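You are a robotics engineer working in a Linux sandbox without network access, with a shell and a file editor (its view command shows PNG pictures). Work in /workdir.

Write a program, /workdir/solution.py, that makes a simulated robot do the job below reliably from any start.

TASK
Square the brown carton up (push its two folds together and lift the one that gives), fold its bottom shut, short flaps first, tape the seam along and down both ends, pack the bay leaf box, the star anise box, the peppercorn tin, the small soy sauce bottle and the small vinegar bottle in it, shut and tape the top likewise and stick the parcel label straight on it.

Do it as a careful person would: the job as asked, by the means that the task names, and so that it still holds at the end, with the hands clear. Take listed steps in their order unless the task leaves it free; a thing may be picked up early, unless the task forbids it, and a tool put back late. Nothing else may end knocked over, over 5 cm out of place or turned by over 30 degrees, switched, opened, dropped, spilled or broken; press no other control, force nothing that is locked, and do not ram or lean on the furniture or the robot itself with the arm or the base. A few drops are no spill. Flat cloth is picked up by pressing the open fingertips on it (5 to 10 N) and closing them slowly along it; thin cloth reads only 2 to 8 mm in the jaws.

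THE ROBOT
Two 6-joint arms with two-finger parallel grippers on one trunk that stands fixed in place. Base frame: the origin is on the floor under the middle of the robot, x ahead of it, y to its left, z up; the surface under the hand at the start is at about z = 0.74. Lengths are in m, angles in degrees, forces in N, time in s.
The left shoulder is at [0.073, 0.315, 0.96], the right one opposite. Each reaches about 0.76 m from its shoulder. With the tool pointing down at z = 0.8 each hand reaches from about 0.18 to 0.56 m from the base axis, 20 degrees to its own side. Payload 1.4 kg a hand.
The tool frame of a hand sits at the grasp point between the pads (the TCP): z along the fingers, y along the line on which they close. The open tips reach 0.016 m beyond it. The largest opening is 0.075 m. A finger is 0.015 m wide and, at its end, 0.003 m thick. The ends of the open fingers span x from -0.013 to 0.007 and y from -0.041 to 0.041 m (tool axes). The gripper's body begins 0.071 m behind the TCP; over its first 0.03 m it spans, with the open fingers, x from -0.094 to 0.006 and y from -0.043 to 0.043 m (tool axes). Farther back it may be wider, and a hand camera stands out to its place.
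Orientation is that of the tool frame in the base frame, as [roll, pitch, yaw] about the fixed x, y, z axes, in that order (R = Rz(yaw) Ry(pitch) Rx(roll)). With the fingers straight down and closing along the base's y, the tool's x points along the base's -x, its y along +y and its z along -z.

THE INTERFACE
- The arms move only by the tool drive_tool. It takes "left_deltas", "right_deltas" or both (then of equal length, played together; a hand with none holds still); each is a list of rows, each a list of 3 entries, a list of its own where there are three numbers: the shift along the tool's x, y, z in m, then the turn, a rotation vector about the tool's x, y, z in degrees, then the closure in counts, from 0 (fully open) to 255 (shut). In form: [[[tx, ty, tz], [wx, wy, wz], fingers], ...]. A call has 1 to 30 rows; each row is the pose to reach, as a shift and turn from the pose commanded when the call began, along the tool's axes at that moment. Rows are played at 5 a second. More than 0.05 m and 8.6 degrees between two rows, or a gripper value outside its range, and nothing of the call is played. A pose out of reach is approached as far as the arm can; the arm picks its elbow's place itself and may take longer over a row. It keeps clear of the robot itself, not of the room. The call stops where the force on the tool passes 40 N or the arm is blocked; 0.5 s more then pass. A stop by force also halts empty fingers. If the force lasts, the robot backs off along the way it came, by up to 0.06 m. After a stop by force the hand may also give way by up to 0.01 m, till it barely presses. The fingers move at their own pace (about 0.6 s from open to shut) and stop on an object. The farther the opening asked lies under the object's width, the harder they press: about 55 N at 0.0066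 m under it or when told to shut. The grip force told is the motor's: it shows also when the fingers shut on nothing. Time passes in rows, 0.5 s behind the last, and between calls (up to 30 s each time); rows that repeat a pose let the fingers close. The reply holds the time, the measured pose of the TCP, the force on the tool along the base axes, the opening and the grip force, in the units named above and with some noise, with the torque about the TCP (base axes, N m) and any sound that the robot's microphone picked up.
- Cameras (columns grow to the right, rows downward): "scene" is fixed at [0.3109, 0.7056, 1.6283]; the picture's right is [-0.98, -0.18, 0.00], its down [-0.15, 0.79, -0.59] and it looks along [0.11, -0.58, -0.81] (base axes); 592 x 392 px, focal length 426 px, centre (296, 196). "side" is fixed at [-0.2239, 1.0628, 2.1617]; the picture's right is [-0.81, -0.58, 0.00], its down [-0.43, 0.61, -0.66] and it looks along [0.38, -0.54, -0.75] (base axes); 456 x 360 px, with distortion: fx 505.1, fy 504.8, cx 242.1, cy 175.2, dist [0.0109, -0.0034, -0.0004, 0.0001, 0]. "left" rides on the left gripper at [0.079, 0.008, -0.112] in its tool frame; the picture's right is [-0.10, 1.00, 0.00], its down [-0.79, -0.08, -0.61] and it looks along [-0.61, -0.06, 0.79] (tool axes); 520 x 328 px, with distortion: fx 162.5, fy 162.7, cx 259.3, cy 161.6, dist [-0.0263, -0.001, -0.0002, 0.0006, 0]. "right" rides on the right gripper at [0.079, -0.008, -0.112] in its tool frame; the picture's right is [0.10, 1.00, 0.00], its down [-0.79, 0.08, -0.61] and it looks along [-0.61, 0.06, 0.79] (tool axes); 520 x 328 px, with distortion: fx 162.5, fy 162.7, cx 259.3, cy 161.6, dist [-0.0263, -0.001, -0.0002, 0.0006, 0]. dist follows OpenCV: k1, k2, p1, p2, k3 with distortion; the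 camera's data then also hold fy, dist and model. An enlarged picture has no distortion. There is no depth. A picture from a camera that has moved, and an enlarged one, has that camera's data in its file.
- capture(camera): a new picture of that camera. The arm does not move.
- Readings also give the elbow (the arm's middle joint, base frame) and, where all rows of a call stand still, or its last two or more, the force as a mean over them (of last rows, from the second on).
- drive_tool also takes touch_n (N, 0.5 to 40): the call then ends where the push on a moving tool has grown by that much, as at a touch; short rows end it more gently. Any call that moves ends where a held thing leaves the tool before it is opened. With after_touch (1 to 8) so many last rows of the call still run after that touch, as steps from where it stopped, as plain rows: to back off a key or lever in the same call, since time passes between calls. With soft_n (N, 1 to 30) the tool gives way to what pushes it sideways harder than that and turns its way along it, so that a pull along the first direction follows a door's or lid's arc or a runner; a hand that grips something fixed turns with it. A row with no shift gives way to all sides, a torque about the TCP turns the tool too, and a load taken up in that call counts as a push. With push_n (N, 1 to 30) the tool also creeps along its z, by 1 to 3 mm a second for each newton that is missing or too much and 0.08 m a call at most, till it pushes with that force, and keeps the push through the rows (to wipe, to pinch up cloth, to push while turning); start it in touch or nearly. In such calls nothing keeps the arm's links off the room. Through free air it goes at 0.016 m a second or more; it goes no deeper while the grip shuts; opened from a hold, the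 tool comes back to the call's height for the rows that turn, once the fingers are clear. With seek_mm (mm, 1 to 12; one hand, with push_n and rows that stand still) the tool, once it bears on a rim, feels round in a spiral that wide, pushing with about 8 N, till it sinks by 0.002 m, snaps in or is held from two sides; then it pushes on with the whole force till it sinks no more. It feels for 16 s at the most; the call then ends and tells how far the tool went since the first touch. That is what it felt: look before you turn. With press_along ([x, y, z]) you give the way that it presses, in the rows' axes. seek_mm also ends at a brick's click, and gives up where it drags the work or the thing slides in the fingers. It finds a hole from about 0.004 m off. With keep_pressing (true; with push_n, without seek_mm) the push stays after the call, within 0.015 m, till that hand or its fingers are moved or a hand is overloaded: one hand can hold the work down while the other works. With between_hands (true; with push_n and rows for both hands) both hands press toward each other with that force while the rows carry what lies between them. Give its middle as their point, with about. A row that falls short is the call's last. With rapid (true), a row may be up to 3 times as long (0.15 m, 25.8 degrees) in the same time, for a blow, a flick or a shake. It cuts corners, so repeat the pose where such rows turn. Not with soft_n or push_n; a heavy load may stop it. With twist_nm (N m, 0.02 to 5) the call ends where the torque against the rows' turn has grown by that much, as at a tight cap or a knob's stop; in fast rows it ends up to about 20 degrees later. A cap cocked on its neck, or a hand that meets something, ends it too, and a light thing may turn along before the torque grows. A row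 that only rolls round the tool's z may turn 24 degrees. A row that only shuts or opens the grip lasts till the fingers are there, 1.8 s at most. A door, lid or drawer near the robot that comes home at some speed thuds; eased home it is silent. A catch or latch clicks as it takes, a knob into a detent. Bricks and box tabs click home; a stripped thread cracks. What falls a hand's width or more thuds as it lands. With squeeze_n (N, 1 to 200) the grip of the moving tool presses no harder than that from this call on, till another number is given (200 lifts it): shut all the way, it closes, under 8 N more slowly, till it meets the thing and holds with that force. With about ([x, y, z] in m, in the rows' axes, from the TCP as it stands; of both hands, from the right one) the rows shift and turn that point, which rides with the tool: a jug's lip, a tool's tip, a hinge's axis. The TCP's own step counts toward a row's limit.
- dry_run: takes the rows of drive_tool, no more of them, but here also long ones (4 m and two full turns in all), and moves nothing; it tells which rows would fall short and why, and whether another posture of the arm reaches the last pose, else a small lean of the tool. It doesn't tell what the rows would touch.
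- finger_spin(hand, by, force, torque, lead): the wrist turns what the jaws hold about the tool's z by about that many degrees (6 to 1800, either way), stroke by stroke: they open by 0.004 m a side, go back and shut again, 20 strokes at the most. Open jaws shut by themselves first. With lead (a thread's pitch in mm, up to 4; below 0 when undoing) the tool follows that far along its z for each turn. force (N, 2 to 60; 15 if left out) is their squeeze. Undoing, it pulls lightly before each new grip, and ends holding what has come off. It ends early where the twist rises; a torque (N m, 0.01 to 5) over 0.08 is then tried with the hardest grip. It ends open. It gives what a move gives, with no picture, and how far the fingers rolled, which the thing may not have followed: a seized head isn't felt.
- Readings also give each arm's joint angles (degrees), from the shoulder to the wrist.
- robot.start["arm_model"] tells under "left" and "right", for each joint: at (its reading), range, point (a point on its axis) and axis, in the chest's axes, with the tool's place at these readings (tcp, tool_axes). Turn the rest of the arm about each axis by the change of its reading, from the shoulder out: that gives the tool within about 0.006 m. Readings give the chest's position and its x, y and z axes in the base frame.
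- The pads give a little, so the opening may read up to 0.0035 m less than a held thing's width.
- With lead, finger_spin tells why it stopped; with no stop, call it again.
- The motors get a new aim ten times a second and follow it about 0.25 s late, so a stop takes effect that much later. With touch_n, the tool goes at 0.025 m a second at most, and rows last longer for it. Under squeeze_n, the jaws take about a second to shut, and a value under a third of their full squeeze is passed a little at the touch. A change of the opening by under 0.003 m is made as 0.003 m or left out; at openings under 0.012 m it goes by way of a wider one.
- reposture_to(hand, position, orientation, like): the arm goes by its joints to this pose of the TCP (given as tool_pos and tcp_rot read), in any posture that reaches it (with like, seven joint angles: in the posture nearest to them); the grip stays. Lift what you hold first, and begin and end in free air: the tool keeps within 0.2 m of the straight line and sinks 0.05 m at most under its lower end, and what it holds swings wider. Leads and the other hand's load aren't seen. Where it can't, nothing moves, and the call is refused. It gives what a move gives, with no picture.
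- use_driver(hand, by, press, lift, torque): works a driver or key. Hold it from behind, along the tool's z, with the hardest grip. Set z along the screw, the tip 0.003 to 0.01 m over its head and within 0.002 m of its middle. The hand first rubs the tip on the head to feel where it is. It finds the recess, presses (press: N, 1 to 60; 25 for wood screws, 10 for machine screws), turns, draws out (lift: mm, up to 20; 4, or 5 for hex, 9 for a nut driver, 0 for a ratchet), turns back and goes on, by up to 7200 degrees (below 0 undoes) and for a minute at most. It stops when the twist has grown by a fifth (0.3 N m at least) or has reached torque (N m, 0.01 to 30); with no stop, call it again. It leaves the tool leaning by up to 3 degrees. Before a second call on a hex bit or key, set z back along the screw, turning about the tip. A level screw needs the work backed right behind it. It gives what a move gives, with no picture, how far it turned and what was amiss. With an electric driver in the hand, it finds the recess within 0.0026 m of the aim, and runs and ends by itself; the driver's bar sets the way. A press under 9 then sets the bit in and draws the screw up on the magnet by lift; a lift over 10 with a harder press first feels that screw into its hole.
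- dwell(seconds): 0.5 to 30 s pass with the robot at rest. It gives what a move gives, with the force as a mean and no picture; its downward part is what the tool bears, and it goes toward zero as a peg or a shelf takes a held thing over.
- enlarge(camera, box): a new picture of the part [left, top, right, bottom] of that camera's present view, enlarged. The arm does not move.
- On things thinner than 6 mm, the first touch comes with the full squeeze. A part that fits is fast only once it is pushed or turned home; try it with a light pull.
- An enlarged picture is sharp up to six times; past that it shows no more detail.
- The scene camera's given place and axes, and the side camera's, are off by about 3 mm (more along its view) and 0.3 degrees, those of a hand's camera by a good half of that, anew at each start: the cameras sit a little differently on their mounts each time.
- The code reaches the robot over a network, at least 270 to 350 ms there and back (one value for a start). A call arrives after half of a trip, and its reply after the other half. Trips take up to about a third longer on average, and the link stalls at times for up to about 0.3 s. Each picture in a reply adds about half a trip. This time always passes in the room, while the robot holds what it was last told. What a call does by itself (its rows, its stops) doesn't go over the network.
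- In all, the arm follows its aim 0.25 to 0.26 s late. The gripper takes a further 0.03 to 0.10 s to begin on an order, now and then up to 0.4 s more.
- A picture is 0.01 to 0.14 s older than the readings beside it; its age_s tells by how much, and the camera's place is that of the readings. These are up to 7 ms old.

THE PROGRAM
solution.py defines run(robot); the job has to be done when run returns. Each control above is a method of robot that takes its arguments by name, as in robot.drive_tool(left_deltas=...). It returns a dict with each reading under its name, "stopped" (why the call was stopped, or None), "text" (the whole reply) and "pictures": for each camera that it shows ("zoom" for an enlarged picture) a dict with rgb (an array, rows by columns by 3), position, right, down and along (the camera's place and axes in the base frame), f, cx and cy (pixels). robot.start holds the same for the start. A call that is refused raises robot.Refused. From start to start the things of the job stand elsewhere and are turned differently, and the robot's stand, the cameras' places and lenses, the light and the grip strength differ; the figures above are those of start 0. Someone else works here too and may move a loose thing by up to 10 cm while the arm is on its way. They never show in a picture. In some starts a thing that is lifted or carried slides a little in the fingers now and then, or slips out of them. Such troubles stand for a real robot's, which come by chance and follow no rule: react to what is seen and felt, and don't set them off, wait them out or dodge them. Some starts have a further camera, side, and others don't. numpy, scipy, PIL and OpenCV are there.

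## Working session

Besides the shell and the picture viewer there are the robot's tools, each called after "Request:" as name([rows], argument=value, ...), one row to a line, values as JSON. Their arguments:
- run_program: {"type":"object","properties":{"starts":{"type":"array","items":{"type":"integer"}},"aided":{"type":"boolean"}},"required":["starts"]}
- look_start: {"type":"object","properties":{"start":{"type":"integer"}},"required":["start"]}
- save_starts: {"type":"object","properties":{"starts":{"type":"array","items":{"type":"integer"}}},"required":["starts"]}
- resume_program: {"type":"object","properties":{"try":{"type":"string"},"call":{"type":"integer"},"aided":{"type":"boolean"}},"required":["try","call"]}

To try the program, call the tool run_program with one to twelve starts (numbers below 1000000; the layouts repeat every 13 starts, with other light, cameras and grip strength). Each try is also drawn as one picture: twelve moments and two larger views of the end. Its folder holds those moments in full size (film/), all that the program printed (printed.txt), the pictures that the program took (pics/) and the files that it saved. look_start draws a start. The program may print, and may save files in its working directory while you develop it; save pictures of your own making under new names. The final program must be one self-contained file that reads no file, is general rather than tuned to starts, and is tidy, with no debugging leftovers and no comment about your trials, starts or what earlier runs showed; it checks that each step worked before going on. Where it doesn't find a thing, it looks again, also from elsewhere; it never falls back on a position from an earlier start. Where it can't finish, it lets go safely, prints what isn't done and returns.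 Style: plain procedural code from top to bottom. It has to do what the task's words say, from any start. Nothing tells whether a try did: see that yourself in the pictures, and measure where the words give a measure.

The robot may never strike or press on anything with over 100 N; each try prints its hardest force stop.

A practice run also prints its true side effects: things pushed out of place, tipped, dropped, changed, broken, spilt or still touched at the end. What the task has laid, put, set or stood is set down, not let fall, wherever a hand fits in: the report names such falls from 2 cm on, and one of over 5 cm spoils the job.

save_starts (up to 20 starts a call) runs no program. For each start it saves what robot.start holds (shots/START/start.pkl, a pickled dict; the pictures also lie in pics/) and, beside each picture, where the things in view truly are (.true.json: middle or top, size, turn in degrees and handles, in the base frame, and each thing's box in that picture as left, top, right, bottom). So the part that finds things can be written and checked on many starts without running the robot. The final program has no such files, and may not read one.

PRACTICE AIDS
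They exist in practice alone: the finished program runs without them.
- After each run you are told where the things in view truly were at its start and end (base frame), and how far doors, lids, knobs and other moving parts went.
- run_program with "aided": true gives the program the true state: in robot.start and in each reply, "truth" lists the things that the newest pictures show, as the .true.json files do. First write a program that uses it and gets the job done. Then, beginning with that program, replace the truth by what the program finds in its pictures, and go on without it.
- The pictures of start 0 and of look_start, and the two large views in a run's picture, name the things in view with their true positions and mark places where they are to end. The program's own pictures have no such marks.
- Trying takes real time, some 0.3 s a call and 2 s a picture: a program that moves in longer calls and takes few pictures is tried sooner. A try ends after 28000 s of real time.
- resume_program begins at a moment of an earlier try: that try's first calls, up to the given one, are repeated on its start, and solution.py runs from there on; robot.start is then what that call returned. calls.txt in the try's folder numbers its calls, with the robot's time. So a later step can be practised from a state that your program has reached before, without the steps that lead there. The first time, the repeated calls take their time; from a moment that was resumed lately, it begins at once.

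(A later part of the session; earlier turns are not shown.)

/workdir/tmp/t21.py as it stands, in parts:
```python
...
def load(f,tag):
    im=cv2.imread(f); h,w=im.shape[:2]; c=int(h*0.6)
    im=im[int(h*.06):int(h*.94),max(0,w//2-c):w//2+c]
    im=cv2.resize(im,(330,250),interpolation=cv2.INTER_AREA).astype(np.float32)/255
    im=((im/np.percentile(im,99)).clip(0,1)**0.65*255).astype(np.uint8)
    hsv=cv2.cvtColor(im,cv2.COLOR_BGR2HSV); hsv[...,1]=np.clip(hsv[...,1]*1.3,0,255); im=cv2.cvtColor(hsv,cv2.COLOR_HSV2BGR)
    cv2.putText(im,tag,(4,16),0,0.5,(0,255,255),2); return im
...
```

```bash
cd /workdir && tail -40 runs/113_start1004/log.txt | cut -c1-220; echo ----; cat new/h_gun.py
```

```text
roll [121 20] 40 5.8 at [2 122 23] trim [2 0 -6] heard: rip
roll [122 10] 40 5.8 at [2 122 10] trim [0 0 -6] heard: rip
roll [122 1] 40 5.8 at [1 122 1] trim [-1 0 -6] heard: snap, rip
roll [122 -8] 40 5.8 at [1 122 -6] trim [-1 0 -7]
roll [122 -8] 48 4.5 at [0 123 -16] trim [-1 0 -2] heard: rip
roll [122 -8] 56 4.5 at [5 124 -3] trim [-4 0 -6] heard: snap
roll [122 -8] 64 4.5 at [13 127 6] trim [-14 0 -15]
roll [142 -8] 50 0 at [-18 144 -26] trim [-1 -1 -3]
carton [479 -92] moved [3 -4] 0 0.29/0.31/281 0.13/0.10/323 miss [5 -3] 1
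tape [23 23 23 23 24 23 23 23 24 24 24 18 17 16 16 24 22 21 22]
CHECK 9 tape its top t=1613.1 cpu=130 15:41 357MB
place [0.44 0.04] 90 score 0.68
nip room [np.float64(0.68), np.float64(0.92)]
carton [478 -92] moved [-1 0] 0 0.30/0.17/394 miss [4 -2] 0
carton [441 39] moved [1 -1] 4 0.24/0.42/388 miss [4 -1] -0
shifted c=[437 40 748] y=266 t=90 rw=90 B:b90 T:r90,f90,b90
CHECK 10 move it off the tape gun's place t=1663.1 cpu=136 15:43 357MB
label grip [30 1 32 180] 0.77
seen label [0.447 -0.311 0.815] -89 0.83 miss [3 -1] 1 [0.72 0.72 0.72 0.71]
label on [28 -46] 12.2 0.41 miss [-24 -346] 15
carton [441 41] moved [0 3] 1 0.20/0.34/371 miss [4 2] -1
label on [-7 -2] 5.7 0.7 miss [1 -1] 4
CHECK 11 lay the label on it t=1720.7 cpu=139 15:44 357MB
dab left 10 0.95
carton [437 39] moved [-4 -2] 0 0.21/0.44/390 miss [4 -1] 0
label on [-10 -1] 0.3 0.92 miss [3 1] 1
CHECK 12 press the label on t=1809.9 cpu=142 15:46 357MB
carry grip 2 score 0.96
seen gun [0.283 -0.43 0.769] 32 0.87 miss [5 0] 1 [0.73 0.73 0.48 0.47]
gun grip [2 1 0] [0.6 0.1 0.2] 0.0218
anchored right [0.038 7.94 ]
said 1835.4 stopped in row 1 (right hand): the force on the tool passed its limit at 40 N (the readings are from after the stop); the commanded pose is now the measured one
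FAILED the arm stopped in row 1 (right hand): the force on the tool passed its limit at 40 N (the readings are from after the stop); the commanded pose is now the measured one [' lay_gun(home)', ' File "solution.py", lin
last: ['left_joint angles: [-9.7, -24.7, 0.0, 119.9, 62.0, 85.9, -7.0]', 'right_joint angles: [22.4, 28.6, 0.0, 125.1, 14.5, 95.5, 18.1]', "right joints allow a turn about the tool's z of: [100.0, -140.0]", 'stops so far
carton [438 40] moved [0 0] 0 0.22/0.42/388 miss [4 -1] 0
carry grip 1 score 1.0
seen gun [0.441 -0.156 0.769] 0 0.86 miss [1 0] 0 [0.7 0.46 0.44 0.41]
gun grip [2 0 0] [0.3 0.1 0.2] 0.0218
seen gun [0.427 -0.161 0.769] 0 0.82 miss [2 1] 0 [0.67 0.44 0.43 0.39]
CHECK 13 put the tape gun back t=1882.1 cpu=146 15:48 357MB
----
# ---------------------------------------------------------------- taking the tape gun and laying it down

def gun_room(G, grips):
    """The room that the right hand has for gripping the gun, at one or many places and with one or many grips."""
    blocks = room("gun")
    return np.minimum(*[ease("right", T, blocks, (), 0.06) for T in (G @ grips, backed(G @ grips, 0.085))])


def take_gun(choose):
    """Grips the lying gun by its handle, with the grip that choose() gives, and lifts it."""
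    for _ in range(5):
        grip = choose()
        travel("right", backed(S["things"]["gun"] @ grip, 0.085), room(), 0.06)
        if not look_again("gun", ["right"]):
            continue
        T = S["things"]["gun"] @ grip
        go("right", backed(T, 0.04), step=0.02)
        settle("right", backed(T, 0.04))
        go("right", told("right") @ pose([0, 0, 0.04]), step=0.015)
        jaws("right", 0.0, squeeze_n=200)
        log("  gun grip", mm(here("right")[:3, 3] - T[:3, 3]), rotvec(T[:3, :3].T @ here("right")[:3, :3]).round(1), width("right"))  #dbg
        if 0.018 < width("right") < 0.026 and close(here("right"), T, 0.009, 2.5):
            S.setdefault("gun's home", S["things"]["gun"])
            hold("right", "gun", grip, GUN_BALLS)
            return go("right", moved(T, 0.01 * UP), moved(T, 0.05 * UP), step=0.015)
        jaws("right", 0.06)
        go("right", backed(T, 0.085))
        anchor("right")
    raise Trouble("the tape gun could not be gripped")


def gun_droop():
    """By how much the gun's nose has sunk in the working grip, as the dark ring round its hub shows in the right hand's picture; 0 if it does not show."""
    picture = look("right")
    shade = np.log(cv2.GaussianBlur(picture["rgb"].max(2).astype(np.float32), (0, 0), 1) + 10)
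    rings = np.array([HUB + 0.028 * UP + radius * rot(UP, a)[0] for radius in (0.0345, 0.037, 0.0395) for a in range(120, 241, 3)])

    def darkness(numbers):
        G = here("right") @ inv(WORKING) @ pose(HANDLE + numbers[:, :3] * (X + Y), rot(Y, numbers[:, 2])) @ pose(-HANDLE)
        inner, ring, outer = np.split(sample(shade, project(picture, G[:, None, :3, 3] + rings @ G[:, :3, :3].transpose(0, 2, 1))[0]), 3, 1)
        return np.sqrt(np.maximum(np.minimum(inner, outer) - ring, 0)).mean(1)

    tries = lattice((-0.014, -0.004), (0.014, 0.004), 0.0007, np.arange(-12, 25, 1.5))
    best, score = best_of(darkness, tries[darkness(tries).argmax()], [0.0007, 0.0007, 1.5], 6)
    log("  droop", mm(best[:2]), best[2].round(1), score.round(2))  #dbg
    return best[2] * (score > 0.45)


def lay_gun(G):
    T = G @ S["held"]["right"]["grip"]
    travel("right", moved(T, 0.05 * UP), room())
    go("right", moved(T, 0.012 * UP), step=0.015)
    settle("right", moved(T, 0.012 * UP), 1)
    empty("right")
    S["things"]["gun"] = G
    go("right", moved(told("right"), -0.014 * UP), step=0.004)
    jaws("right", 0.06)
    go("right", backed(told("right"), 0.08), step=0.02)


def carrying_grip(G):
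    """The grip for taking the gun from where it lies to G."""
    score = np.minimum(gun_room(S["things"]["gun"], CARRYING), gun_room(G, CARRYING))
    k = (np.minimum(score, 0.8) - 0.015 * np.arange(len(score))).argmax()
    log("  carry grip", k, "score", score[k].round(2))  #dbg
    return CARRYING[k]


def parking_place():
    """A place out of the way where the gun can be carried to and then be gripped for work."""
    (near, right), C = S["edges"], S["things"]["carton"]
    G = flat_poses(lattice((near + 0.02, right + 0.05), (0.6, 0.0), 0.02, np.arange(-180, 180, 10)), GUN_LYING)
    balls = G[:, None, :3, 3] + GUN_BALLS[:, :3] @ G[:, :3, :3].transpose(0, 2, 1)
    hub = G[:, :3, 3] + G[:, :3, :3] @ HUB
    busy = [] if S["upper"] else [block(C, [-0.18, -0.4, 0], [0.14, 0.11, 0.1])]
    clear = (gaps(balls, room("gun")[1:] + busy) - GUN_BALLS[:, 3]).min(1)
    aside = np.linalg.norm(balls[..., :2] - [0.46, S.setdefault("middle", C[1, 3] - 0.08)], axis=2).min(1)
    inside = np.minimum(hub[:, 0] - near, hub[:, 1] - right - 0.02)
    score = np.minimum(np.minimum(clear / 0.035, (inside - 0.03) / 0.04), 1)
    for further in (lambda: gun_room(G, WORKING), lambda: np.max([np.minimum(gun_room(G, grip), first) for grip, first in zip(CARRYING, gun_room(S["things"]["gun"], CARRYING))], 0)):
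        G, score, aside, inside = (v[score > min(0.3, score.max() - 0.1)] for v in (G, score, aside, inside))
        score = np.minimum(score, further() / 0.8)
    k = (score + np.minimum(aside, 0.42) / 0.3 + inside).argmax()
    log("  parking", G[k, :2, 3], round(yaw_of(G[k])), "score", score[k].round(2), "aside", aside[k].round(2))  #dbg
    return G[k]


def park_gun():
    def choose():
        S["parking"] = parking_place()
        return carrying_grip(S["parking"])

    take_gun(choose)
    lay_gun(S["parking"])


def return_gun():
    home = S["gun's home"]
    take_gun(lambda: carrying_grip(home))
    lay_gun(home)
    look_again("gun", ["right"])
    if not close(S["things"]["gun"], home, 0.03, 15):
        raise Trouble("the tape gun does not lie in its place")
    rest(*HANDS)
```

```bash
cd /workdir && grep -n "FAILED" -A3 runs/113_start1004/log.txt | cut -c1-900; tail -45 runs/113_start1004/calls.txt | cut -c1-260 | head -45; cat new/z_run.py
```

```text
285:FAILED the arm stopped in row 1 (right hand): the force on the tool passed its limit at 40 N (the readings are from after the stop); the commanded pose is now the measured one [' lay_gun(home)', ' File "solution.py", line 1399, in lay_gun', ' ~~~~^^^^^^^^^^^^^^^', ' play({hand: [told(hand)] * 2}, **options)', ' File "solution.py", line 408, in play']
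286-last: ['left_joint angles: [-9.7, -24.7, 0.0, 119.9, 62.0, 85.9, -7.0]', 'right_joint angles: [22.4, 28.6, 0.0, 125.1, 14.5, 95.5, 18.1]', "right joints allow a turn about the tool's z of: [100.0, -140.0]", 'stops so far: 1, the hardest at 40 N', 'stopped in row 1 (right hand): the force on the tool passed its limit at 40 N (the readings are from after the stop); the commanded pose is now the measured one']
287-carton [438 40] moved [0 0] 0 0.22/0.42/388 miss [4 -1] 0
288-carry grip 1 score 1.0
934 1817.0 s drive_tool
935 1818.0 s drive_tool
936 1819.4 s drive_tool
937 1821.0 s drive_tool
938 1822.7 s drive_tool
939 1828.9 s drive_tool
940 1829.9 s reposture_to
941 1831.4 s drive_tool
942 1832.6 s drive_tool
943 1834.2 s drive_tool
944 1835.4 s drive_tool
945 1835.7 s enlarge
946 1836.2 s enlarge
947 1838.2 s dwell
948 1839.3 s drive_tool
949 1840.8 s drive_tool
950 1842.3 s drive_tool
951 1843.8 s drive_tool
952 1846.2 s drive_tool
953 1847.3 s reposture_to
954 1850.8 s drive_tool
955 1851.1 s enlarge
956 1851.6 s enlarge
957 1852.1 s capture
958 1852.6 s capture
959 1857.7 s drive_tool
960 1858.1 s enlarge
961 1858.6 s enlarge
962 1859.0 s capture
963 1861.1 s drive_tool
964 1862.2 s drive_tool
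965 1863.6 s drive_tool
966 1865.2 s drive_tool
967 1866.9 s drive_tool
968 1868.3 s drive_tool
969 1869.7 s drive_tool
970 1870.8 s drive_tool
971 1872.4 s drive_tool
972 1873.8 s drive_tool
973 1875.4 s drive_tool
974 1875.8 s enlarge
975 1876.3 s enlarge
976 1876.7 s capture
977 1880.8 s drive_tool
978 1882.1 s dwell
# ---------------------------------------------------------------- the job

STEPS = [
    ("look at the table", survey),
    ("lay the tape gun ready", park_gun),
    ("square the carton up", square_up),
    ("stand the carton on its top flaps", stand_on_flaps),
    ("fold its bottom flaps", lambda: fold_flaps(ON_FLAPS)),
    ("tape its bottom", tape_seam),
    ("turn it over", turn_over),
    ("pack the goods", pack),
    ("fold its top flaps", lambda: fold_flaps(ON_BOTTOM)),
    ("tape its top", tape_seam),
    ("move it off the tape gun's place", shift_carton),
    ("lay the label on it", put_label),
    ("press the label on", press_label),
    ("put the tape gun back", return_gun),
]


def note_loss(hand):
    """Where a hand has lost what it held, that is to be sought below it; what has fallen into the open carton is packed."""
    held = S["held"][hand]
    if held and abs(width(hand) - held["width"]) > 0.006:
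        empty(hand)
        T = here(hand) @ inv(held["grip"])
        inside = held["name"] in GOODS and (np.abs(apply(inv(S["things"]["carton"]), T[:3, 3]))[:2] < HALF[:2]).all()
        if not inside:
            S["things"][held["name"]] = placed(*T[:2, 3], held["place"][2, 3], yaw_of(T))


def let_go():
    """Ends all pushing, takes the hands out of the work and puts back what they still hold."""
    wait(1)
    for hand in HANDS:
        note_loss(hand)
    for hand in sorted(HANDS, key=lambda hand: S["held"][hand] is not None):
        with contextlib.suppress(Trouble, S["robot"].Refused):
            go(hand, here(hand))
            if not S["held"][hand]:
                empty(hand)
                jaws(hand, min(width(hand) + 0.012, WIDE))
            if apart(here(hand), rest_pose(hand))[0] > 0.03:
                play({hand: way_out(hand, told(hand), room())})
            if S["held"][hand]:
                (lay_gun if hand == "right" else stand_good)(S["held"][hand]["place"])
            rest(hand)


def attempt(what, step):
    """Tries a step a few times, each time from how things are found to be; tells whether it was done."""
    for tries in range(4):
        try:
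            if tries and S.get("upper"):
                find_carton()
            step()
            return True
        except (Trouble, S["robot"].Refused) as trouble:
            print(f"Could not {what}: {trouble}.")
            if failed(trouble, tries): return False  #dbg
            if "edges" in S:
                let_go()
    return False


def run(robot):
    begin(robot)
    for n, (what, step) in enumerate(STEPS):
        if skip(n):  #dbg
            continue  #dbg
        if not attempt(what, step):
            print("Not done: " + "; ".join(what for what, _ in STEPS[n:]) + ".")
            return
        checkpoint(n)  #dbg
    print("The carton is packed, taped and labelled.")
```

```bash
cd /workdir && cat new/c_move.py new/b_arm.py new/a_base.py
```

```text
# ---------------------------------------------------------------- moving

WIDE = 0.075
MOST_LAG = (0.1, 18.0)  # a tool that stays farther behind its command counts as blocked


def begin(robot):
    load_arms(robot.start)
    S.update(robot=robot, reply=robot.start, things={}, opening=dict.fromkeys(HANDS, WIDE), trim=dict.fromkeys(HANDS, NONE))
    S.update(held=dict.fromkeys(HANDS), load=dict.fromkeys(HANDS), adrift={}, other_ways=[])
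    S.update(sent={hand: read_pose(hand) for hand in HANDS}, told={hand: read_pose(hand) for hand in HANDS})


def read_pose(hand):
    reply = S["reply"]
    return pose(reply[hand + "_tool_pos"], Rot.from_euler("xyz", reply[hand + "_tcp_rot"], degrees=True).as_matrix())


def truly(hand, T):
    return forward(ARM[hand], inverse(READ[hand], T))[0]


def as_read(hand, T):
    """The pose to ask for so that the tool, with the weight it bears, truly comes to T; kept within the joints' ends."""
    arm, held = READ[hand], S["held"][hand]
    if held and held["name"] == "gun":
        T = pushing(hand, T, GUN_WEIGHT * UP, np.cross(T[:3, :3] @ apply(inv(held["grip"]), GUN_MIDDLE), GUN_WEIGHT * UP))
    q = inverse(ARM[hand], T)
    return forward(arm, np.clip(q, np.maximum(arm["low"] + 1.5, [-999, -999, 19, -999, -999, -999]), arm["high"] - 1.5))[0]


def here(hand):
    return truly(hand, read_pose(hand))


def told(hand):
    return S["told"][hand]


def tip_of(hand):
    return apply(here(hand), TIP)


def width(hand):
    return S["reply"][hand + "_grip_width"]


def tip_at(place, R, point=TIP):
    return pose(place - R @ point, R)


def hold(hand, name, grip, balls):
    """Notes that a hand has taken a thing from its place; the grip and the balls that fill the thing are in its own frame."""
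    S["held"][hand], S["load"][hand] = dict(name=name, grip=grip, place=S["things"].pop(name), width=width(hand)), carried(inv(grip), balls)


def empty(hand):
    S["held"][hand] = S["load"][hand] = None


def start_afresh(hands):
    for hand in hands:
        S["sent"][hand], S["told"][hand], S["adrift"][hand] = read_pose(hand), here(hand), 0


def anchor(hand):
    """After a stop or a row that fell short the robot's command is not quite the one noted here; a move by the joints makes them one."""
    T = S["sent"][hand]
    S["adrift"].pop(hand, None)
    with contextlib.suppress(S["robot"].Refused):
        S["reply"] = S["robot"].reposture_to(hand=hand, position=T[:3, 3].tolist(), orientation=Rot.from_matrix(T[:3, :3]).as_euler("xyz", degrees=True).tolist(),
                                             like=list(S["reply"][hand + "_joint angles"]))


def note_shortfalls(paths):
    """Adds up by how much the hands' commands have stayed behind the ends of these paths; returns the hands for which that is too much."""
    for hand, rows, by in re.findall(r"(left|right) hand out of reach.*?: row ([\d, ]+).*short by ([\d.]+) m", S["reply"]["text"]):
        rows = [int(row) for row in re.findall(r"\d+", rows)]
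        S["adrift"].setdefault(hand, 0)
        if hand in paths and rows[-1] >= len(paths[hand]):
            S["adrift"][hand] += float(by) + apart(paths[hand][min(rows[0], len(paths[hand])) - 1], paths[hand][-1])[0]
    return [hand for hand in paths if S["adrift"].get(hand, 0) > 0.02]


def play(paths, **options):
    """Plays lists of tool poses, one list for each hand that moves; a stop on the way is trouble."""
    fine = {hand: [S["sent"][hand]] for hand in paths}
    for i in range(max(len(path) for path in paths.values())):
        legs = {hand: (fine[hand][-1], as_read(hand, path[min(i, len(path) - 1)])) for hand, path in paths.items()}
        n = max(len(line(A, B, 0.045, 8.0)) for A, B in legs.values())
        for hand, (A, B) in legs.items():
            fine[hand] += [blend(A, B, (k + 1) / n) for k in range(n)]
    for first in range(1, len(fine[hand]), 30):
        rows = {}
        for hand, path in fine.items():
            closure = round(255 * (1 - S["opening"][hand] / WIDE))
            deltas = [inv(path[first - 1]) @ T for T in path[first:first + 30]]
            rows[hand + "_deltas"] = [[D[:3, 3].tolist(), rotvec(D[:3, :3]).tolist(), closure] for D in deltas]
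            S["sent"][hand] = path[first:first + 30][-1]
        S["reply"] = S["robot"].drive_tool(**rows, **options)
        after_call(paths)  #dbg
        if S["reply"]["stopped"]:
            start_afresh(HANDS)
            raise Trouble(f"the arm {S['reply']['stopped']}")
        short = note_shortfalls({hand: path[first:first + 30] for hand, path in fine.items()})
        if short:
            S["told"].update({hand: truly(hand, S["sent"][hand]) for hand in paths})
            start_afresh(short)
            raise FellShort("a pose was out of reach")
    S["told"].update({hand: path[-1] for hand, path in paths.items()})


def route(hand, goals, step=0.03, turn=7.0):
    return [T for A, B in zip([told(hand)] + list(goals), goals) for T in line(A, B, step, turn)]


def go(hand, *goals, step=0.03, turn=7.0):
    play({hand: route(hand, goals, step, turn)})


def together(goals, step=0.025, turn=7.0):
    play({hand: route(hand, way, step, turn) for hand, way in goals.items()})


def settle(hand, T, tries=2):
    """Makes up for the joints' friction until the tool rests at T."""
    for _ in range(tries):
        now, C = here(hand), told(hand)
        if np.linalg.norm(apply(T, TIP) - apply(now, TIP)) < 0.002:
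            break
        go(hand, moved(C, apply(T, TIP) - apply(now, TIP)))


def jaws(hand, opening, **options):
    S["opening"][hand] = opening
    play({hand: [told(hand)] * 2}, **options)


def wait(seconds):
    S["reply"] = S["robot"].dwell(seconds=seconds)


def other_arm(hand):
    """Balls round the other arm and what it holds."""
    other = OTHER[hand]
    balls = outline(other, here(other))
    return balls if S["load"][other] is None else np.vstack([balls, carried(here(other), S["load"][other])])


def way_out(hand, T, blocks):
    """Of some straight ways that lead a hand from T out of the work, the one with the most room."""
    ways = [line(T, moved(backed(T, back), up * UP + aside), 0.012) for back, up in ((0.07, 0), (0.05, 0.05), (0, 0.09))
            for aside in (NONE, 0.03 * X, -0.03 * X, 0.03 * Y, -0.03 * Y)]
    scores = [ease(hand, np.array(way), blocks, other_arm(hand), width(hand), S["load"][hand], 0.04, 0.0) for way in ways]
    return ways[np.argmax([score.mean() + score.min() for score in scores])]


def way_to(hand, T, blocks, opening=None):
    """A clear path for a hand; where the work is too near for one curve, it begins or ends with a straight stretch."""
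    opening = S["opening"][hand] if opening is None else opening
    if hand in S["adrift"]:
        anchor(hand)
    ways = []
    for leave, arrive in ((0, 0), (1, 0), (0, 1), (1, 1)):
        head = [told(hand)] + (way_out(hand, told(hand), blocks)[1::2] if leave else [])
        tail = (way_out(hand, T, blocks)[1::2][::-1] if arrive else []) + [T]
        path, room = passage(hand, head[-1], tail[0], blocks, other_arm(hand), max(opening, width(hand)), S["load"][hand])
        for way in (head[1:], tail[:-1]):
            room = min([room, *ease(hand, np.array(way), blocks, other_arm(hand), width(hand), S["load"][hand], 0.04, 0.0)]) if way else room
        ways.append((room, head[1:] + path + tail[1:]))
        if room > 0.25:
            break
    room, path = max(ways, key=lambda way: way[0])
    if room < 0.2: log("  travel", hand, "room", round(room, 2), len(ways))  #dbg
    S["opening"][hand], S["trim"][hand] = opening, NONE
    return path


def travel(hand, T, blocks, opening=None):
    """Takes a hand to T along a clear path; where the robot cuts that short, it plans anew from there."""
    for tries_left in (2, 1, 0):
        try:
            play({hand: way_to(hand, T, blocks, opening)})
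            break
        except FellShort:
            log("  fell short", hand, mm(apart(here(hand), T)[0]))  #dbg
            if not tries_left:
                raise
    if hand in S["adrift"] or not close(here(hand), T, 0.012, 2.2):
        anchor(hand)
        log("  anchored", hand, np.round(apart(here(hand), T), 3))  #dbg


def pushing(hand, T, force=NONE, moment=NONE):
    """The pose to ask for so that the soft joints hold the tool at T while it gives this force and moment."""
    q = inverse(ARM[hand], T)
    _, points, axes = forward(ARM[hand], q)
    torque = np.cross(axes, T[:3, 3] - points) @ force + axes @ moment
    return forward(ARM[hand], q + np.degrees(torque / STIFFNESS))[0]


def effort(T, force=NONE, moment=NONE, free=NONE, point=TIP):
    """What a hand is to do: be at T and push; along free, the work decides where its point comes to rest."""
    return T, force, moment, free, point


def servo(efforts, step=0.008):
    """One step of pushing, for one hand or both; learns from where they come to rest and returns by how much they miss."""
    goals, misses = {}, {}
    for hand, (T, force, moment, _, _) in efforts.items():
        goal = moved(pushing(hand, T, force, moment), S["trim"][hand])
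        near = blend(T, here(hand), min(1, 0.015 / (apart(T, here(hand))[0] + 1e-6)))
        goals[hand] = [blend(near, goal, 1 / max(1, *np.divide(apart(near, goal), MOST_LAG)))]
    together(goals, step, 5.0)
    for hand, (T, _, _, free, point) in efforts.items():
        misses[hand] = miss = apply(here(hand), point) - apply(T, point)
        S["trim"][hand] = np.clip(S["trim"][hand] - 0.7 * (miss - free * (miss @ free)), -0.035, 0.035)
    D["misses"] = misses  #dbg
    return misses


def rest_pose(hand):
    return pose([0.27, SIDE[hand] * 0.33, 1.0], leaning(0, 22))


def rest(*hands):
    for hand in hands:
        if apart(told(hand), rest_pose(hand))[0] > 0.01:
            travel(hand, rest_pose(hand), room())


# ---------------------------------------------------------------- the arms and the room they need

JOINTS = [0, 1, 3, 4, 5, 6]
STIFFNESS = np.array([80.0, 80, 80, 10, 10, 10])
TIP = np.array([-0.003, 0.0, 0.016])
WRIST = np.array([-0.044, 0.0, -0.1663])
UPPER, FORE, KNEE, NECK = 0.264, 0.245, 0.06, 0.0741
READ, ARM = {}, {}


def load_arms(start):
    """READ holds the arms as their motors tell them, ARM as they truly are once they have been measured."""
    chest = pose(start["chest position"], np.array(start["chest axes"], float).T)
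    for hand in HANDS:
        model = start["arm_model"][hand]
        low, high = np.array(model["range"], float)[JOINTS].T
        READ[hand] = dict(
            side=SIDE[hand], at=np.array(model["at"], float)[JOINTS], low=low, high=high, off=np.zeros(6), seat=pose(),
            point=apply(chest, np.array(model["point"])[JOINTS]), axis=unit(np.array(model["axis"])[JOINTS]) @ chest[:3, :3].T,
            tool=chest @ pose(model["tcp"], Rot.from_matrix(np.array(model["tool_axes"], float).T).as_matrix()))
        ARM[hand] = dict(READ[hand], mount=pose())


def forward(arm, q):
    """Tool poses, joint points and joint axes for one set of joint angles or for many."""
    turns = np.asarray(q, float) + arm["off"] - arm["at"]
    T, points, axes = arm["seat"] + np.zeros(turns.shape[:-1] + (4, 4)), [], []
    for j, (point, axis) in enumerate(zip(arm["point"], arm["axis"])):
        points.append(T[..., :3, :3] @ point + T[..., :3, 3])
        axes.append(T[..., :3, :3] @ axis)
        R = rot(axis, turns[..., j])
        T = T @ pose(point - R @ point, R)
    return T @ arm["tool"], np.stack(points, -2), np.stack(axes, -2)


def postures(arm, T):
    """Joint angles, their distance from the joints' ends and balls that fill the links, for many tool poses."""
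    T = inv(arm["seat"]) @ T
    R, foot = T[:, :3, :3], np.r_[arm["point"][0, :2], arm["point"][1, 2]]
    wrist = T[:, :3, 3] + R @ WRIST
    h = np.arctan2(wrist[:, 1] - foot[1], wrist[:, 0] - foot[0])
    out, across = np.column_stack([np.cos(h), np.sin(h), 0 * h]), np.column_stack([-np.sin(h), np.cos(h), 0 * h])
    yaw = np.arcsin(np.clip((R[:, :, 2] * across).sum(1), -1, 1))
    pitch = np.arctan2(-R[:, 2, 2], (R[:, :, 2] * out).sum(1))

    def slope(angle):
        return out * np.sin(angle)[:, None] + UP * np.cos(angle)[:, None]

    top, shoulder = slope(pitch), foot + 0.02 * out
    roll = np.arctan2((R[:, :, 1] * top).sum(1), -(R[:, :, 0] * top).sum(1))
    joint4 = wrist - NECK * slope(pitch + math.pi / 2)
    r, z, fore = ((joint4 - shoulder) * out).sum(1), joint4[:, 2] - foot[2], math.hypot(FORE, KNEE)
    bend = np.arccos(np.clip((r ** 2 + z ** 2 - UPPER ** 2 - fore ** 2) / (2 * UPPER * fore), -1, 1))
    lean = np.arctan2(r, z) - np.arctan2(fore * np.sin(bend), UPPER + fore * np.cos(bend))
    third, side = bend + math.atan2(KNEE, FORE), arm["side"]
    q = np.degrees(np.column_stack([-side * h, lean, third, pitch - lean - third + math.pi / 2, math.pi / 2 + side * yaw, -side * roll])) - arm["off"]
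    room = np.minimum(np.minimum(q - arm["low"], arm["high"] - q).min(1), q[:, 2] - 30)
    elbow = shoulder + UPPER * slope(lean)
    knee = elbow + KNEE * slope(lean + third - math.pi / 2)
    links = [wrist + 0.045 * top, wrist + 0.065 * top, joint4 + 0.012 * across, joint4 - 0.012 * across, (joint4 + wrist) / 2 + 0.02 * top, elbow]
    links += [joint4 + s * (knee - joint4) for s in np.linspace(0.15, 1, 6)] + [elbow + s * (shoulder - elbow) for s in (0.22, 0.44)]
    return q, room, apply(arm["seat"], np.stack(links, 1))


LINK_RADII = np.array([0.036, 0.036, 0.04, 0.04, 0.033, 0.055] + [0.037] * 6 + [0.048] * 2)
LINK_BERTHS = LINK_RADII + np.array([0.005] * 5 + [0.03] + [0.005] * 4 + [0.01, 0.025, 0.015, 0.005])  # what the robot keeps between its arms


def inverse(arm, T):
    return postures(arm, T[None])[0][0]


def beads(a, b, radius, end_radius=None, n=None):
    """A row of balls (x, y, z, radius) from one point to another."""
    n = n or max(2, math.ceil(np.linalg.norm(np.subtract(b, a)) / max(radius, 0.012)) + 1)
    return np.column_stack([np.linspace(a, b, n), np.linspace(radius, end_radius or radius, n)])


def hand_balls(opening):
    """Balls that fill the gripper and its camera, in the tool frame."""
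    parts = []
    for side in (-1, 1):
        y = side * opening / 2
        parts.append(beads([0.003, y + side * 0.002, 0.014], [-0.005, y + side * 0.013, -0.062], 0.002, 0.012, 7))
        parts.append(beads([-0.009, y + side * 0.002, 0.014], [-0.076, y + side * 0.013, -0.062], 0.002, 0.012, 8))
        parts.append(beads([-0.016, y + side * 0.007, -0.02], [-0.04, y + side * 0.013, -0.062], 0.007, 0.012, 3))
    parts += [beads([x, -0.031, -0.086], [x, 0.031, -0.086], 0.016, n=4) for x in (-0.008, -0.044, -0.080)]
    parts += [beads([-0.044, 0, -0.115], [-0.044, 0, -0.17], 0.033), beads([0.0, 0, -0.125], [0.06, 0, -0.12], 0.008, n=5), [[0.085, 0, -0.119, 0.021]]]
    return np.vstack(parts)


def carried(T, balls):
    return np.column_stack([apply(T, balls[:, :3]), balls[:, 3:]])


def outline(hand, T):
    """A few big balls round a hand and its arm, for the other hand to keep off."""
    own = np.array([[-0.006, 0, -0.002, 0.018], [-0.02, 0, -0.035, 0.032], [-0.044, 0, -0.08, 0.06], [-0.044, 0, -0.14, 0.038],
                    [0.03, 0, -0.122, 0.02], [0.085, 0, -0.119, 0.022]])
    links = postures(ARM[hand], T[None])[2][0]
    return np.vstack([carried(T, own), np.column_stack([links, LINK_BERTHS]), beads(ARM[hand]["point"][0], (links[-1] + ARM[hand]["point"][0]) / 2, 0.052, n=2)])


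def block(T, low, high):
    """A box between two corners in frame T, as the inverse of its middle's pose and its half sizes."""
    low, high = np.asarray(low, float), np.asarray(high, float)
    return inv(T @ pose((low + high) / 2)).astype(np.float32), (np.abs(high - low) / 2).astype(np.float32)


TRUNK = [block(pose(), [-0.15, -0.45, 0.8], [0.163, 0.45, 0.915]), block(pose(), [-0.12, -0.05, 0.9], [-0.012, 0.05, 1.8])]


def gaps(points, blocks):
    """Distances from points to the nearest block, below zero inside it."""
    flat = points.reshape(-1, 3).T.astype(np.float32)
    least = np.ones(flat.shape[1], np.float32)
    for back, half in blocks:
        d = np.abs(back[:3, :3] @ flat + back[:3, 3:]) - half[:, None]
        least = np.minimum(least, np.sqrt((np.maximum(d, 0) ** 2).sum(0)) + np.minimum(d.max(0), 0))
    return least.reshape(points.shape[:-1])


def ease(hand, T, blocks, balls=(), opening=0.0, load=None, spare=0.02, touch=0.022):
    """How freely an arm takes each of many tool poses: 1 with room to spare, 0 at a joint's end or a touch.

    The fingertips may come as near as they like, by the measure of touch; load holds balls for what is in the hand."""
    _, room, links = postures(ARM[hand], T)
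    score = np.minimum(np.minimum(room / 14, 0.55 + room / 90), 1)
    fit = np.flatnonzero(score > -0.5)
    own = hand_balls(opening)
    radii = own[:, 3] - np.clip(touch - 0.25 * np.hypot(own[:, 0] - TIP[0], own[:, 2] - TIP[2]), 0, 1)
    if load is not None:
        own, radii = np.vstack([own, load]), np.r_[radii, load[:, 3]]
    middles = np.concatenate([T[fit, None, :3, 3] + own[:, :3] @ T[fit, :3, :3].transpose(0, 2, 1), links[fit]], 1)
    clear = (gaps(middles, list(blocks) + TRUNK) - np.r_[radii, LINK_RADII]).min(1)
    for ball in balls:
        clear = np.minimum(clear, (np.linalg.norm(middles - ball[:3], axis=2) - np.r_[own[:, 3] + 0.005, LINK_BERTHS]).min(1) - ball[3])
    score[fit] = np.minimum(score[fit], clear / spare)
    return score


def passage(hand, A, B, blocks, balls, opening, load):
    """Tool poses from A to B along a curve of joint angles that keeps clear of everything, and the least room on the way."""
    arm = ARM[hand]
    qa, qb = inverse(arm, A), inverse(arm, B)

    def curves(bends, n):
        s = np.linspace(0, 1, n)[None, :, None]
        return qa + s * (qb - qa) + sum(np.sin((k + 1) * math.pi * s) * bends[:, None, k] for k in range(3))

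    def judge(bends, n):
        q = curves(bends, n)
        T = forward(arm, q)[0]
        score = ease(hand, T.reshape(-1, 4, 4), blocks, balls, opening, load, 0.04, 0.0).reshape(len(bends), n)
        P = T[..., :3, 3]
        want = np.minimum(1, np.minimum(*[np.maximum(score[:, [i]], 0) + np.linalg.norm(P - P[:, [i]], axis=2) / 0.07 for i in (0, -1)]))
        lack = np.maximum(want - score, 0)
        steps = np.linalg.norm(np.diff(P, axis=1), axis=2) + np.linalg.norm(np.diff(q, axis=1), axis=2) / 500
        return 72 * (lack ** 2).mean(1) + 3 * lack.max(1) + n * (steps ** 2).sum(1), lack.max(1), score[:, 1:-1].min(1)

    dice, best = np.random.default_rng(0), np.zeros((3, 6))
    cost, lack, room = (v[0] for v in judge(best[None], 96))
    for turn in range(24):
        if lack < min(0.05 * (turn + 1), 0.45):
            break
        spread = np.outer([1, 0.4, 0.15], [14, 18, 22, 25, 20, 20]) * 0.75 ** (turn % 8)
        bends = best + spread * dice.normal(size=(48, 3, 6)) * dice.uniform(0.2, 1.3, (48, 1, 1))
        bends = bends[np.argsort(judge(bends, 24)[0])[:4]]
        costs, lacks, rooms = judge(bends, 96)
        k = costs.argmin()
        if costs[k] < cost:
            best, cost, lack, room = bends[k], costs[k], lacks[k], rooms[k]
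    T = forward(arm, curves(best[None], 200)[0])[0]
    turns = Rot.from_matrix(T[1:, :3, :3] @ T[:-1, :3, :3].transpose(0, 2, 1)).magnitude()
    way = np.r_[0, np.cumsum(np.maximum(np.linalg.norm(np.diff(T[:, :3, 3], axis=0), axis=1) / 0.035, turns / 0.125))]
    s = np.linspace(0, 1, math.ceil(way[-1]) + 3)[1:-1]
    return list(T[np.searchsorted(way, way[-1] * (s - 0.06 * np.sin(2 * math.pi * s)))]) + [B], room


"""Squares up a carton, tapes its bottom, packs five goods in it, tapes its top and labels it."""
import contextlib
import itertools
import math
import re

import cv2
import numpy as np
from scipy.spatial.transform import Rotation as Rot

HANDS = ("left", "right")
SIDE = {"left": 1, "right": -1}
OTHER = {"left": "right", "right": "left"}
X, Y, UP = np.eye(3)
NONE = np.zeros(3)
TABLE = 0.74
S = {}


class Trouble(Exception):
    """A step that did not work."""


class FellShort(Trouble):
    """A move that the robot did not take to its end."""


# ---------------------------------------------------------------- poses

def unit(v):
    v = np.asarray(v, float)
    return v / np.linalg.norm(v, axis=-1, keepdims=True)


def sin(degrees):
    return np.sin(np.radians(degrees))


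def cos(degrees):
    return np.cos(np.radians(degrees))


def wrap(degrees, period=360):
    return (degrees + period / 2) % period - period / 2


def rot(axis, degrees):
    """The turn about a unit axis, for one angle or for many."""
    K = np.array([[0, -axis[2], axis[1]], [axis[2], 0, -axis[0]], [-axis[1], axis[0], 0]])
    a = np.radians(degrees)[..., None, None]
    return np.eye(3) + np.sin(a) * K + (1 - np.cos(a)) * (K @ K)


def pose(p=NONE, R=np.eye(3)):
    p = np.asarray(p, float)
    T = np.zeros(np.broadcast_shapes(p.shape[:-1], R.shape[:-2]) + (4, 4))
    T[..., :3, :3], T[..., :3, 3], T[..., 3, 3] = R, p, 1
    return T


def inv(T):
    return pose(-T[:3, :3].T @ T[:3, 3], T[:3, :3].T)


def apply(T, p):
    return np.asarray(p, float) @ T[:3, :3].T + T[:3, 3]


def moved(T, shift):
    return pose(T[..., :3, 3] + shift, T[..., :3, :3])


def backed(T, distance):
    return T @ pose([0, 0, -distance])


def rotvec(R):
    return np.degrees(Rot.from_matrix(R).as_rotvec())


def nudge(six):
    """The pose of a small shift (m) and turn (radians)."""
    return pose(six[:3], Rot.from_rotvec(six[3:]).as_matrix())


def aim(along, closing):
    """Tool axes for fingers that point along one direction and close along another."""
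    z = unit(along)
    y = unit(np.asarray(closing, float) - z * np.dot(closing, z))
    return np.column_stack([np.cross(y, z), y, z])


def leaning(heading, tilt, roll=0.0):
    """Tool axes for fingers that lean from straight down toward a heading; with no roll they close across it."""
    return rot(UP, heading) @ rot(Y, -tilt) @ np.diag([-1.0, 1, -1]) @ rot(UP, roll)


def placed(x, y, z, yaw):
    return pose([x, y, z], rot(UP, yaw))


def yaw_of(T):
    return math.degrees(math.atan2(T[1, 0], T[0, 0]))


def blend(A, B, s):
    w = Rot.from_matrix(A[:3, :3].T @ B[:3, :3]).as_rotvec()
    return pose(A[:3, 3] + s * (B[:3, 3] - A[:3, 3]), A[:3, :3] @ Rot.from_rotvec(w * s).as_matrix())


def apart(A, B):
    """The distance and the angle between two poses."""
    return np.linalg.norm(B[:3, 3] - A[:3, 3]), np.linalg.norm(rotvec(A[:3, :3].T @ B[:3, :3]))


def close(A, B, distance, angle):
    return np.less(apart(A, B), (distance, angle)).all()


def line(A, B, step=0.03, turn=7.0):
    distance, angle = apart(A, B)
    n = max(1, math.ceil(distance / step), math.ceil(angle / turn))
    return [blend(A, B, (i + 1) / n) for i in range(n)]
```

```bash
cd /workdir && ls runs/113_start1004 runs/113_start1004/film | head -70; ls runs/113_start1004/pics | tail -20; grep -n "anchored" runs/11[123]_*/log.txt | head -30; sed -n 1,60p dev/dev.py
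```

```text
runs/113_start1004:
calls.txt
ck0.pkl
ck1.pkl
ck10.pkl
ck11.pkl
ck12.pkl
ck13.pkl
ck2.pkl
ck3.pkl
ck4.pkl
ck5.pkl
ck6.pkl
ck7.pkl
ck8.pkl
ck9.pkl
film
film.png
log.txt
m0.jpg
m1.jpg
m2.jpg
m3.jpg
pics
printed.txt
rec01.pkl
solution.py

runs/113_start1004/film:
00_0s.png
01_44s.png
02_130s.png
03_183s.png
04_330s.png
05_464s.png
06_591s.png
07_813s.png
08_1118s.png
09_1390s.png
10_1624s.png
11_1882s.png
977_left.json
977_left.png
978_right.json
978_right.png
979_zoom.json
979_zoom.png
980_zoom.json
980_zoom.png
981_left.json
981_left.png
982_right.json
982_right.png
983_zoom.json
983_zoom.png
986_zoom.json
986_zoom.png
987_zoom.json
987_zoom.png
988_right.json
988_right.png
runs/111_start96/log.txt:128:anchored right [0.012 2.686]
runs/111_start96/log.txt:158:anchored left [0.017 2.722]
runs/112_start1009/log.txt:23:anchored right [0.022 5.474]
runs/112_start92/log.txt:25:anchored right [0.012 1.736]
runs/113_start1004/log.txt:283:anchored right [0.038 7.94 ]
# ---------------------------------------------------------------- development only
import resource, pickle, copy, os, sys, time, traceback
np.set_printoptions(precision=3, suppress=True, linewidth=220)
LOG = open("log.txt", "w"); SHOTS = []; D = dict(truth={}, fresh={}, shift=np.zeros(3), n=0, kept=[])
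def mm(v): return np.round(np.asarray(v) * 1000).astype(int) if np.ndim(v) else round(v * 1000)
def log(*a):
    print(" ".join(" ".join(str(x) for x in a).split()).replace("[ ", "["), file=LOG, flush=True)
def said(): return " ".join(l for l in S["reply"]["text"].split("\n") if not l.startswith(("left", "right", "chest", "time")))
def after_call(paths):
    s = re.sub(r"stops so far: \d+(, the hardest at \d+ N)? ?", "", said())
    if s and s not in ("heard: rip",) and "roll_to" not in [f.name for f in traceback.extract_stack()]: log("   said", S["reply"]["time_s"], s[:200])
    if "out of reach" in S["reply"]["text"]:
        log("   REACH", [l[:420] for l in S["reply"]["text"].split("\n") if "reach" in l], [(inverse(READ[h], S["sent"][h]).round(), inverse(READ[h], read_pose(h)).round()) for h in paths])
    D["rips"] = D.get("rips", 0) + s.count("rip")
def note(reply):
    D["fresh"] = {t["name"]: t for t in reply.get("truth") or []}; D["truth"].update(D["fresh"]); D["recent"] = {**D.get("recent", {}), **D["fresh"]}
def after_look(reply, picture): note(reply)
def aided(): return bool(D["truth"])
TRUE_NAMES = {"gun": "red tape gun", "label": "parcel label", "carton": "brown carton"}
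def true_miss(name, T):
    t = D["truth"].get(TRUE_NAMES.get(name, name))
    if not t: return ""
    e = T[:2, 3] - t["centre"][:2]
    if name == "carton" and not S["upper"]: D["shift"] = np.r_[e, 0]
    return f"miss {mm(e)} {wrap(yaw_of(T) - t['yaw'] - 90 * (name == 'carton')):.0f}"
def keep(tag, im):
    im = cv2.resize(np.ascontiguousarray(im[..., ::-1]), (520, 344), interpolation=cv2.INTER_AREA)
    cv2.putText(im, tag, (4, 16), cv2.FONT_HERSHEY_SIMPLEX, 0.55, (0, 255, 255), 2); SHOTS.append(im)
    k = (len(SHOTS) - 1) // 9 * 9; ims = SHOTS[k:k + 9]; n = 3 if len(ims) > 4 else 2
    ims = ims + [np.zeros_like(im)] * (-len(ims) % n)
    cv2.imwrite(f"m{k//9}.jpg", np.vstack([np.hstack(ims[i:i + n]) for i in range(0, len(ims), n)]), [1, 88])
def shot(tag, camera=None, place=None, radius=0.2):
    camera = camera or list(S["whole"])[-1]
    camera = camera if camera in HANDS or camera in S["whole"] else "scene"
    place = S["things"]["carton"][:3, 3] + 0.03 * UP if place is None else place
    picture = look(camera, place, radius); keep(tag, picture["rgb"]); return picture
def peek(camera="scene"): note(S["robot"].capture(camera=camera))
def true_carton():
    """The carton's pose from the truth, shifted into the program's own frame; its way up is what the program believes."""
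    B, f = S["things"]["carton"], D["recent"]
    t = f.get("brown carton inside")
    if abs(B[2, 2]) > 0.9 and not t and "brown carton" in f:
        t = f["brown carton"]; yaw, mine = t["yaw"] + 90, yaw_of(B)
        xy = min((np.array(t["centre"][:2]) + s * 0.0768 * rot(UP, yaw)[:2, 0] for s in (1, -1)), key=lambda p: np.linalg.norm(p - B[:2, 3]))
    elif abs(B[2, 2]) > 0.9 and t:
        xy, yaw = np.array(t["top"][:2]), t["yaw"] + 90; mine = yaw_of(B)
    elif abs(B[2, 1]) > 0.9 and "brown carton" in f:
        t = f["brown carton"]; yaw, mine = t["yaw"], yaw_of(B)
        xy = min((np.array(t["centre"][:2]) + s * 0.0768 * rot(UP, yaw)[:2, 0] for s in (1, -1)), key=lambda p: np.linalg.norm(p - B[:2, 3]))
    elif abs(B[2, 0]) > 0.9 and "brown carton" in f:
        t = f["brown carton"]; xy, yaw = np.array(t["centre"][:2]), t["yaw"] + 90; mine = math.degrees(math.atan2(-B[1, 2], -B[0, 2]))
    else: return None
    return pose([*(xy + D["shift"][:2]), B[2, 3]], rot(UP, wrap(yaw - mine, 180)) @ B[:3, :3])
def truth_line(tag=None, camera=None):
    if tag and not aided(): shot(tag, camera)
    if not (aided() and (CHATTY or tag)): return ""
    D["recent"] = {}
    shot(tag, camera) if tag else peek()
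    f = D["recent"]; t = f.get("brown carton inside") or f.get("brown carton"); s = ""
    if t: s = f"c={mm(np.array((t.get('top') or t['centre'])) + D['shift'])} y={t['yaw'] + 90:.0f} t={f.get('brown carton', {}).get('tilt', '')} "
```

```bash
cd /workdir && ls runs/113_start1004/pics | grep png | sort -n | tail -24 | tr '\n' ' '; sed -n 925,945p runs/113_start1004/calls.txt; python3 - <<'E'
import pickle
d=pickle.load(open('shots/3/start.pkl','rb'))
print(d['arm_model']['right']['range'])
E
grep -n "CARRYING\|GUN_WEIGHT\|GUN_MIDDLE\|GUN_BALLS =" new/*.py | head; sed -n 60,140p dev/dev.py
```

```text
975_zoom.png 976_zoom.png 977_left.png 978_right.png 979_zoom.png 980_zoom.png 981_left.png 982_right.png 983_zoom.png 986_zoom.png 987_zoom.png 988_right.png 1000_zoom.png 1001_zoom.png 1010_zoom.png 1011_zoom.png 1012_left.png 1013_right.png 1015_zoom.png 1016_zoom.png 1017_right.png 1029_zoom.png 1030_zoom.png 1031_right.png 925 1806.7 s enlarge
926 1807.2 s capture
927 1807.7 s capture
928 1808.5 s enlarge
929 1809.9 s dwell
930 1813.6 s drive_tool
931 1813.9 s enlarge
932 1814.4 s enlarge
933 1814.8 s capture
934 1817.0 s drive_tool
935 1818.0 s drive_tool
936 1819.4 s drive_tool
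937 1821.0 s drive_tool
938 1822.7 s drive_tool
939 1828.9 s drive_tool
940 1829.9 s reposture_to
941 1831.4 s drive_tool
942 1832.6 s drive_tool
943 1834.2 s drive_tool
944 1835.4 s drive_tool
945 1835.7 s enlarge
[[-148.0, 173.0], [-88.0, 118.0], [0.0, 0.0], [2.0, 175.0], [-88.0, 88.0], [2.0, 178.0], [-118.0, 118.0]]
new/c_move.py:27:        T = pushing(hand, T, GUN_WEIGHT * UP, np.cross(T[:3, :3] @ apply(inv(held["grip"]), GUN_MIDDLE), GUN_WEIGHT * UP))
new/f_shapes.py:46:GUN_WEIGHT, GUN_MIDDLE, GUN_LYING = 4.0, np.array([0.02, 0.0, 0.0]), TABLE + 0.029
new/f_shapes.py:47:GUN_BALLS = np.vstack([beads([-0.14, -0.017, 0], [-0.04, -0.017, 0], 0.017), [[*(HUB + 0.027 * rot(UP, a)[0]), 0.029] for a in range(0, 360, 60)],
new/f_shapes.py:50:CARRYING = np.array([pose(HANDLE, leaning(0, lean, roll)) for roll, leans in ((0, (30, 20, 10, 40, 0, -10)), (180, (10, 0, 20, -10, -20))) for lean in leans])
new/h_gun.py:63:    score = np.minimum(gun_room(S["things"]["gun"], CARRYING), gun_room(G, CARRYING))
new/h_gun.py:66:    return CARRYING[k]
new/h_gun.py:80:    for further in (lambda: gun_room(G, WORKING), lambda: np.max([np.minimum(gun_room(G, grip), first) for grip, first in zip(CARRYING, gun_room(S["things"]["gun"], CARRYING))], 0)):
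    if t: s = f"c={mm(np.array((t.get('top') or t['centre'])) + D['shift'])} y={t['yaw'] + 90:.0f} t={f.get('brown carton', {}).get('tilt', '')} "
    for n in ("left", "right", "back"):
        if f"brown carton {n} wall" in f: s += f"{n[0]}w={f[f'brown carton {n} wall']['now']:.0f} "; break
    for end in ("bottom", "top"):
        s += end[0].upper() + ":" + ",".join(f"{n[0]}{f[k]['now']:.0f}" for n in ("left", "right", "front", "back") for k in [f"brown carton {n} {end} flap"] if k in f) + " "
    return s
def record(tag, pictures):
    D["n"] += 1
    pickle.dump(dict(tag=tag, pictures=[{k: v for k, v in p.items() if k != "colours"} for p in pictures], truth=D["recent"], shift=D["shift"], true=true_carton() if aided() and S["upper"] else None, all=D["truth"],
                     S={k: S.get(k) for k in ("things", "upper", "lower", "edges", "wood")}), open(f"rec{D['n']:02d}.pkl", "wb"))
def skip(n):
    if n == 0 and RESUME:
        robot = S["robot"]; state, arm, read, d = pickle.load(open(f"/workdir/runs/{RESUME[0]}/ck{RESUME[1]}.pkl", "rb"))
        S.update(state, robot=robot); ARM.update(arm); READ.update(read); D.update(d, n=0)
    if n == 0 and not RESUME: note(S["robot"].start)
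    return bool(RESUME) and n <= RESUME[1] or n > LAST
def checkpoint(n):
    wait(0.5); log(f"CHECK {n} {STEPS[n][0]} t={S['reply']['time_s']} cpu={time.process_time():.0f} {time.strftime('%H:%M')} {resource.getrusage(0).ru_maxrss >> 10}MB")
    pickle.dump(({k: v for k, v in S.items() if k not in ("robot", "last seen in")}, ARM, READ, D), open(f"ck{n}.pkl", "wb"))
def failed(trouble, tries):
    log("FAILED", trouble, traceback.format_exc().split("\n")[-12:-2:2])
    log("  last:", [l[:260] for l in S["reply"]["text"].split("\n") if "reach" in l or "stop" in l or "joint" in l])
    if "carton" in S["things"]:
        for camera in S["whole"]: shot("failed", camera, radius=0.3)
    return tries >= GIVE_UP
GIVE_UP = 1
_load_arms = load_arms
def load_arms(start):
    if RESUME:
        state, arm, read, d = pickle.load(open(f"/workdir/runs/{RESUME[0]}/ck{RESUME[1]}.pkl", "rb")); ARM.update(arm); READ.update(read)
    else: _load_arms(start)
def true_roller(look=True):
    if look and not (aided() and CHATTY): return ""
    if look: D["recent"] = {}; peek(list(S["whole"])[-1])
    t = D["recent"].get("red tape gun"); B = true_carton()
    if not t or B is None: return ""
    G = here("right") @ inv(WORKING); c = np.array(t["centre"]); d = np.array(t["handles"][0]) - c
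    R = Rot.align_vectors([unit(d), G[:3, 2]], [unit([-0.094, -0.017, 0]), [0, 0, 1]], [100, 1])[0].as_matrix()
    return f"true {mm(apply(inv(B), c + D['shift'] + R @ ROLLER))} box {mm(apply(inv(S['things']['carton']), B[:3, 3])[:2])}"

def carton_seen(pictures, B, fits):
    before = S["things"]["carton"]; T = true_carton() if aided() else None; best = max(fits, key=lambda f: f[2])
    miss = "" if T is None else f"miss {mm(B[:2, 3] - T[:2, 3])} {rotvec(B[:3, :3] @ T[:3, :3].T)[2]:.0f}"
    log("  carton", mm(B[:2, 3]), "moved", mm(B[:2, 3] - before[:2, 3]), round(apart(before, B)[1]), f"sh={best[1]:.0f}" * bool(abs(best[1]) > 2), *D.pop("fits"), miss, "" if best[2] > 0.13 else "UNCLEAR", "" if best is fits[0] else "OTHER WAY")
    if best[2] < 0.17 or best is not fits[0] or T is not None and apart(B, T)[0] > 0.008: record(traceback.extract_stack()[-3].name, pictures)
_glance = glance
def glance(*a, **k):
    D["recent"] = {}
    return _glance(*a, **k)
def search_seen(name, pictures, T, score):
    t = D["truth"].get(TRUE_NAMES.get(name, name))
    if "feeder" in S["things"] and (score < 0.5 or t and np.linalg.norm(T[:2, 3] - t["centre"][:2] - D["shift"][:2]) > 0.01): record(name, pictures)
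_open_cameras = open_cameras
def open_cameras():
    _open_cameras()
    if aided() and round(S["robot"].start["left_tool_pos"][0] * 1e4) % 2 and "side" in S["whole"]:
        del S["whole"]["side"], S["stands"]["side"]; log("  NO SIDE")
```

```bash
cd /workdir && python3 - <<'E'
import cv2, numpy as np
ims=[cv2.resize(cv2.imread(f'runs/113_start1004/pics/{n}.png'),(700,500)) for n in ('1000_zoom','1001_zoom','986_zoom','987_zoom')]
cv2.imwrite('tmp/mont.jpg', np.vstack([np.hstack(ims[:2]),np.hstack(ims[2:])]))
E
```

```text
(no output)
```

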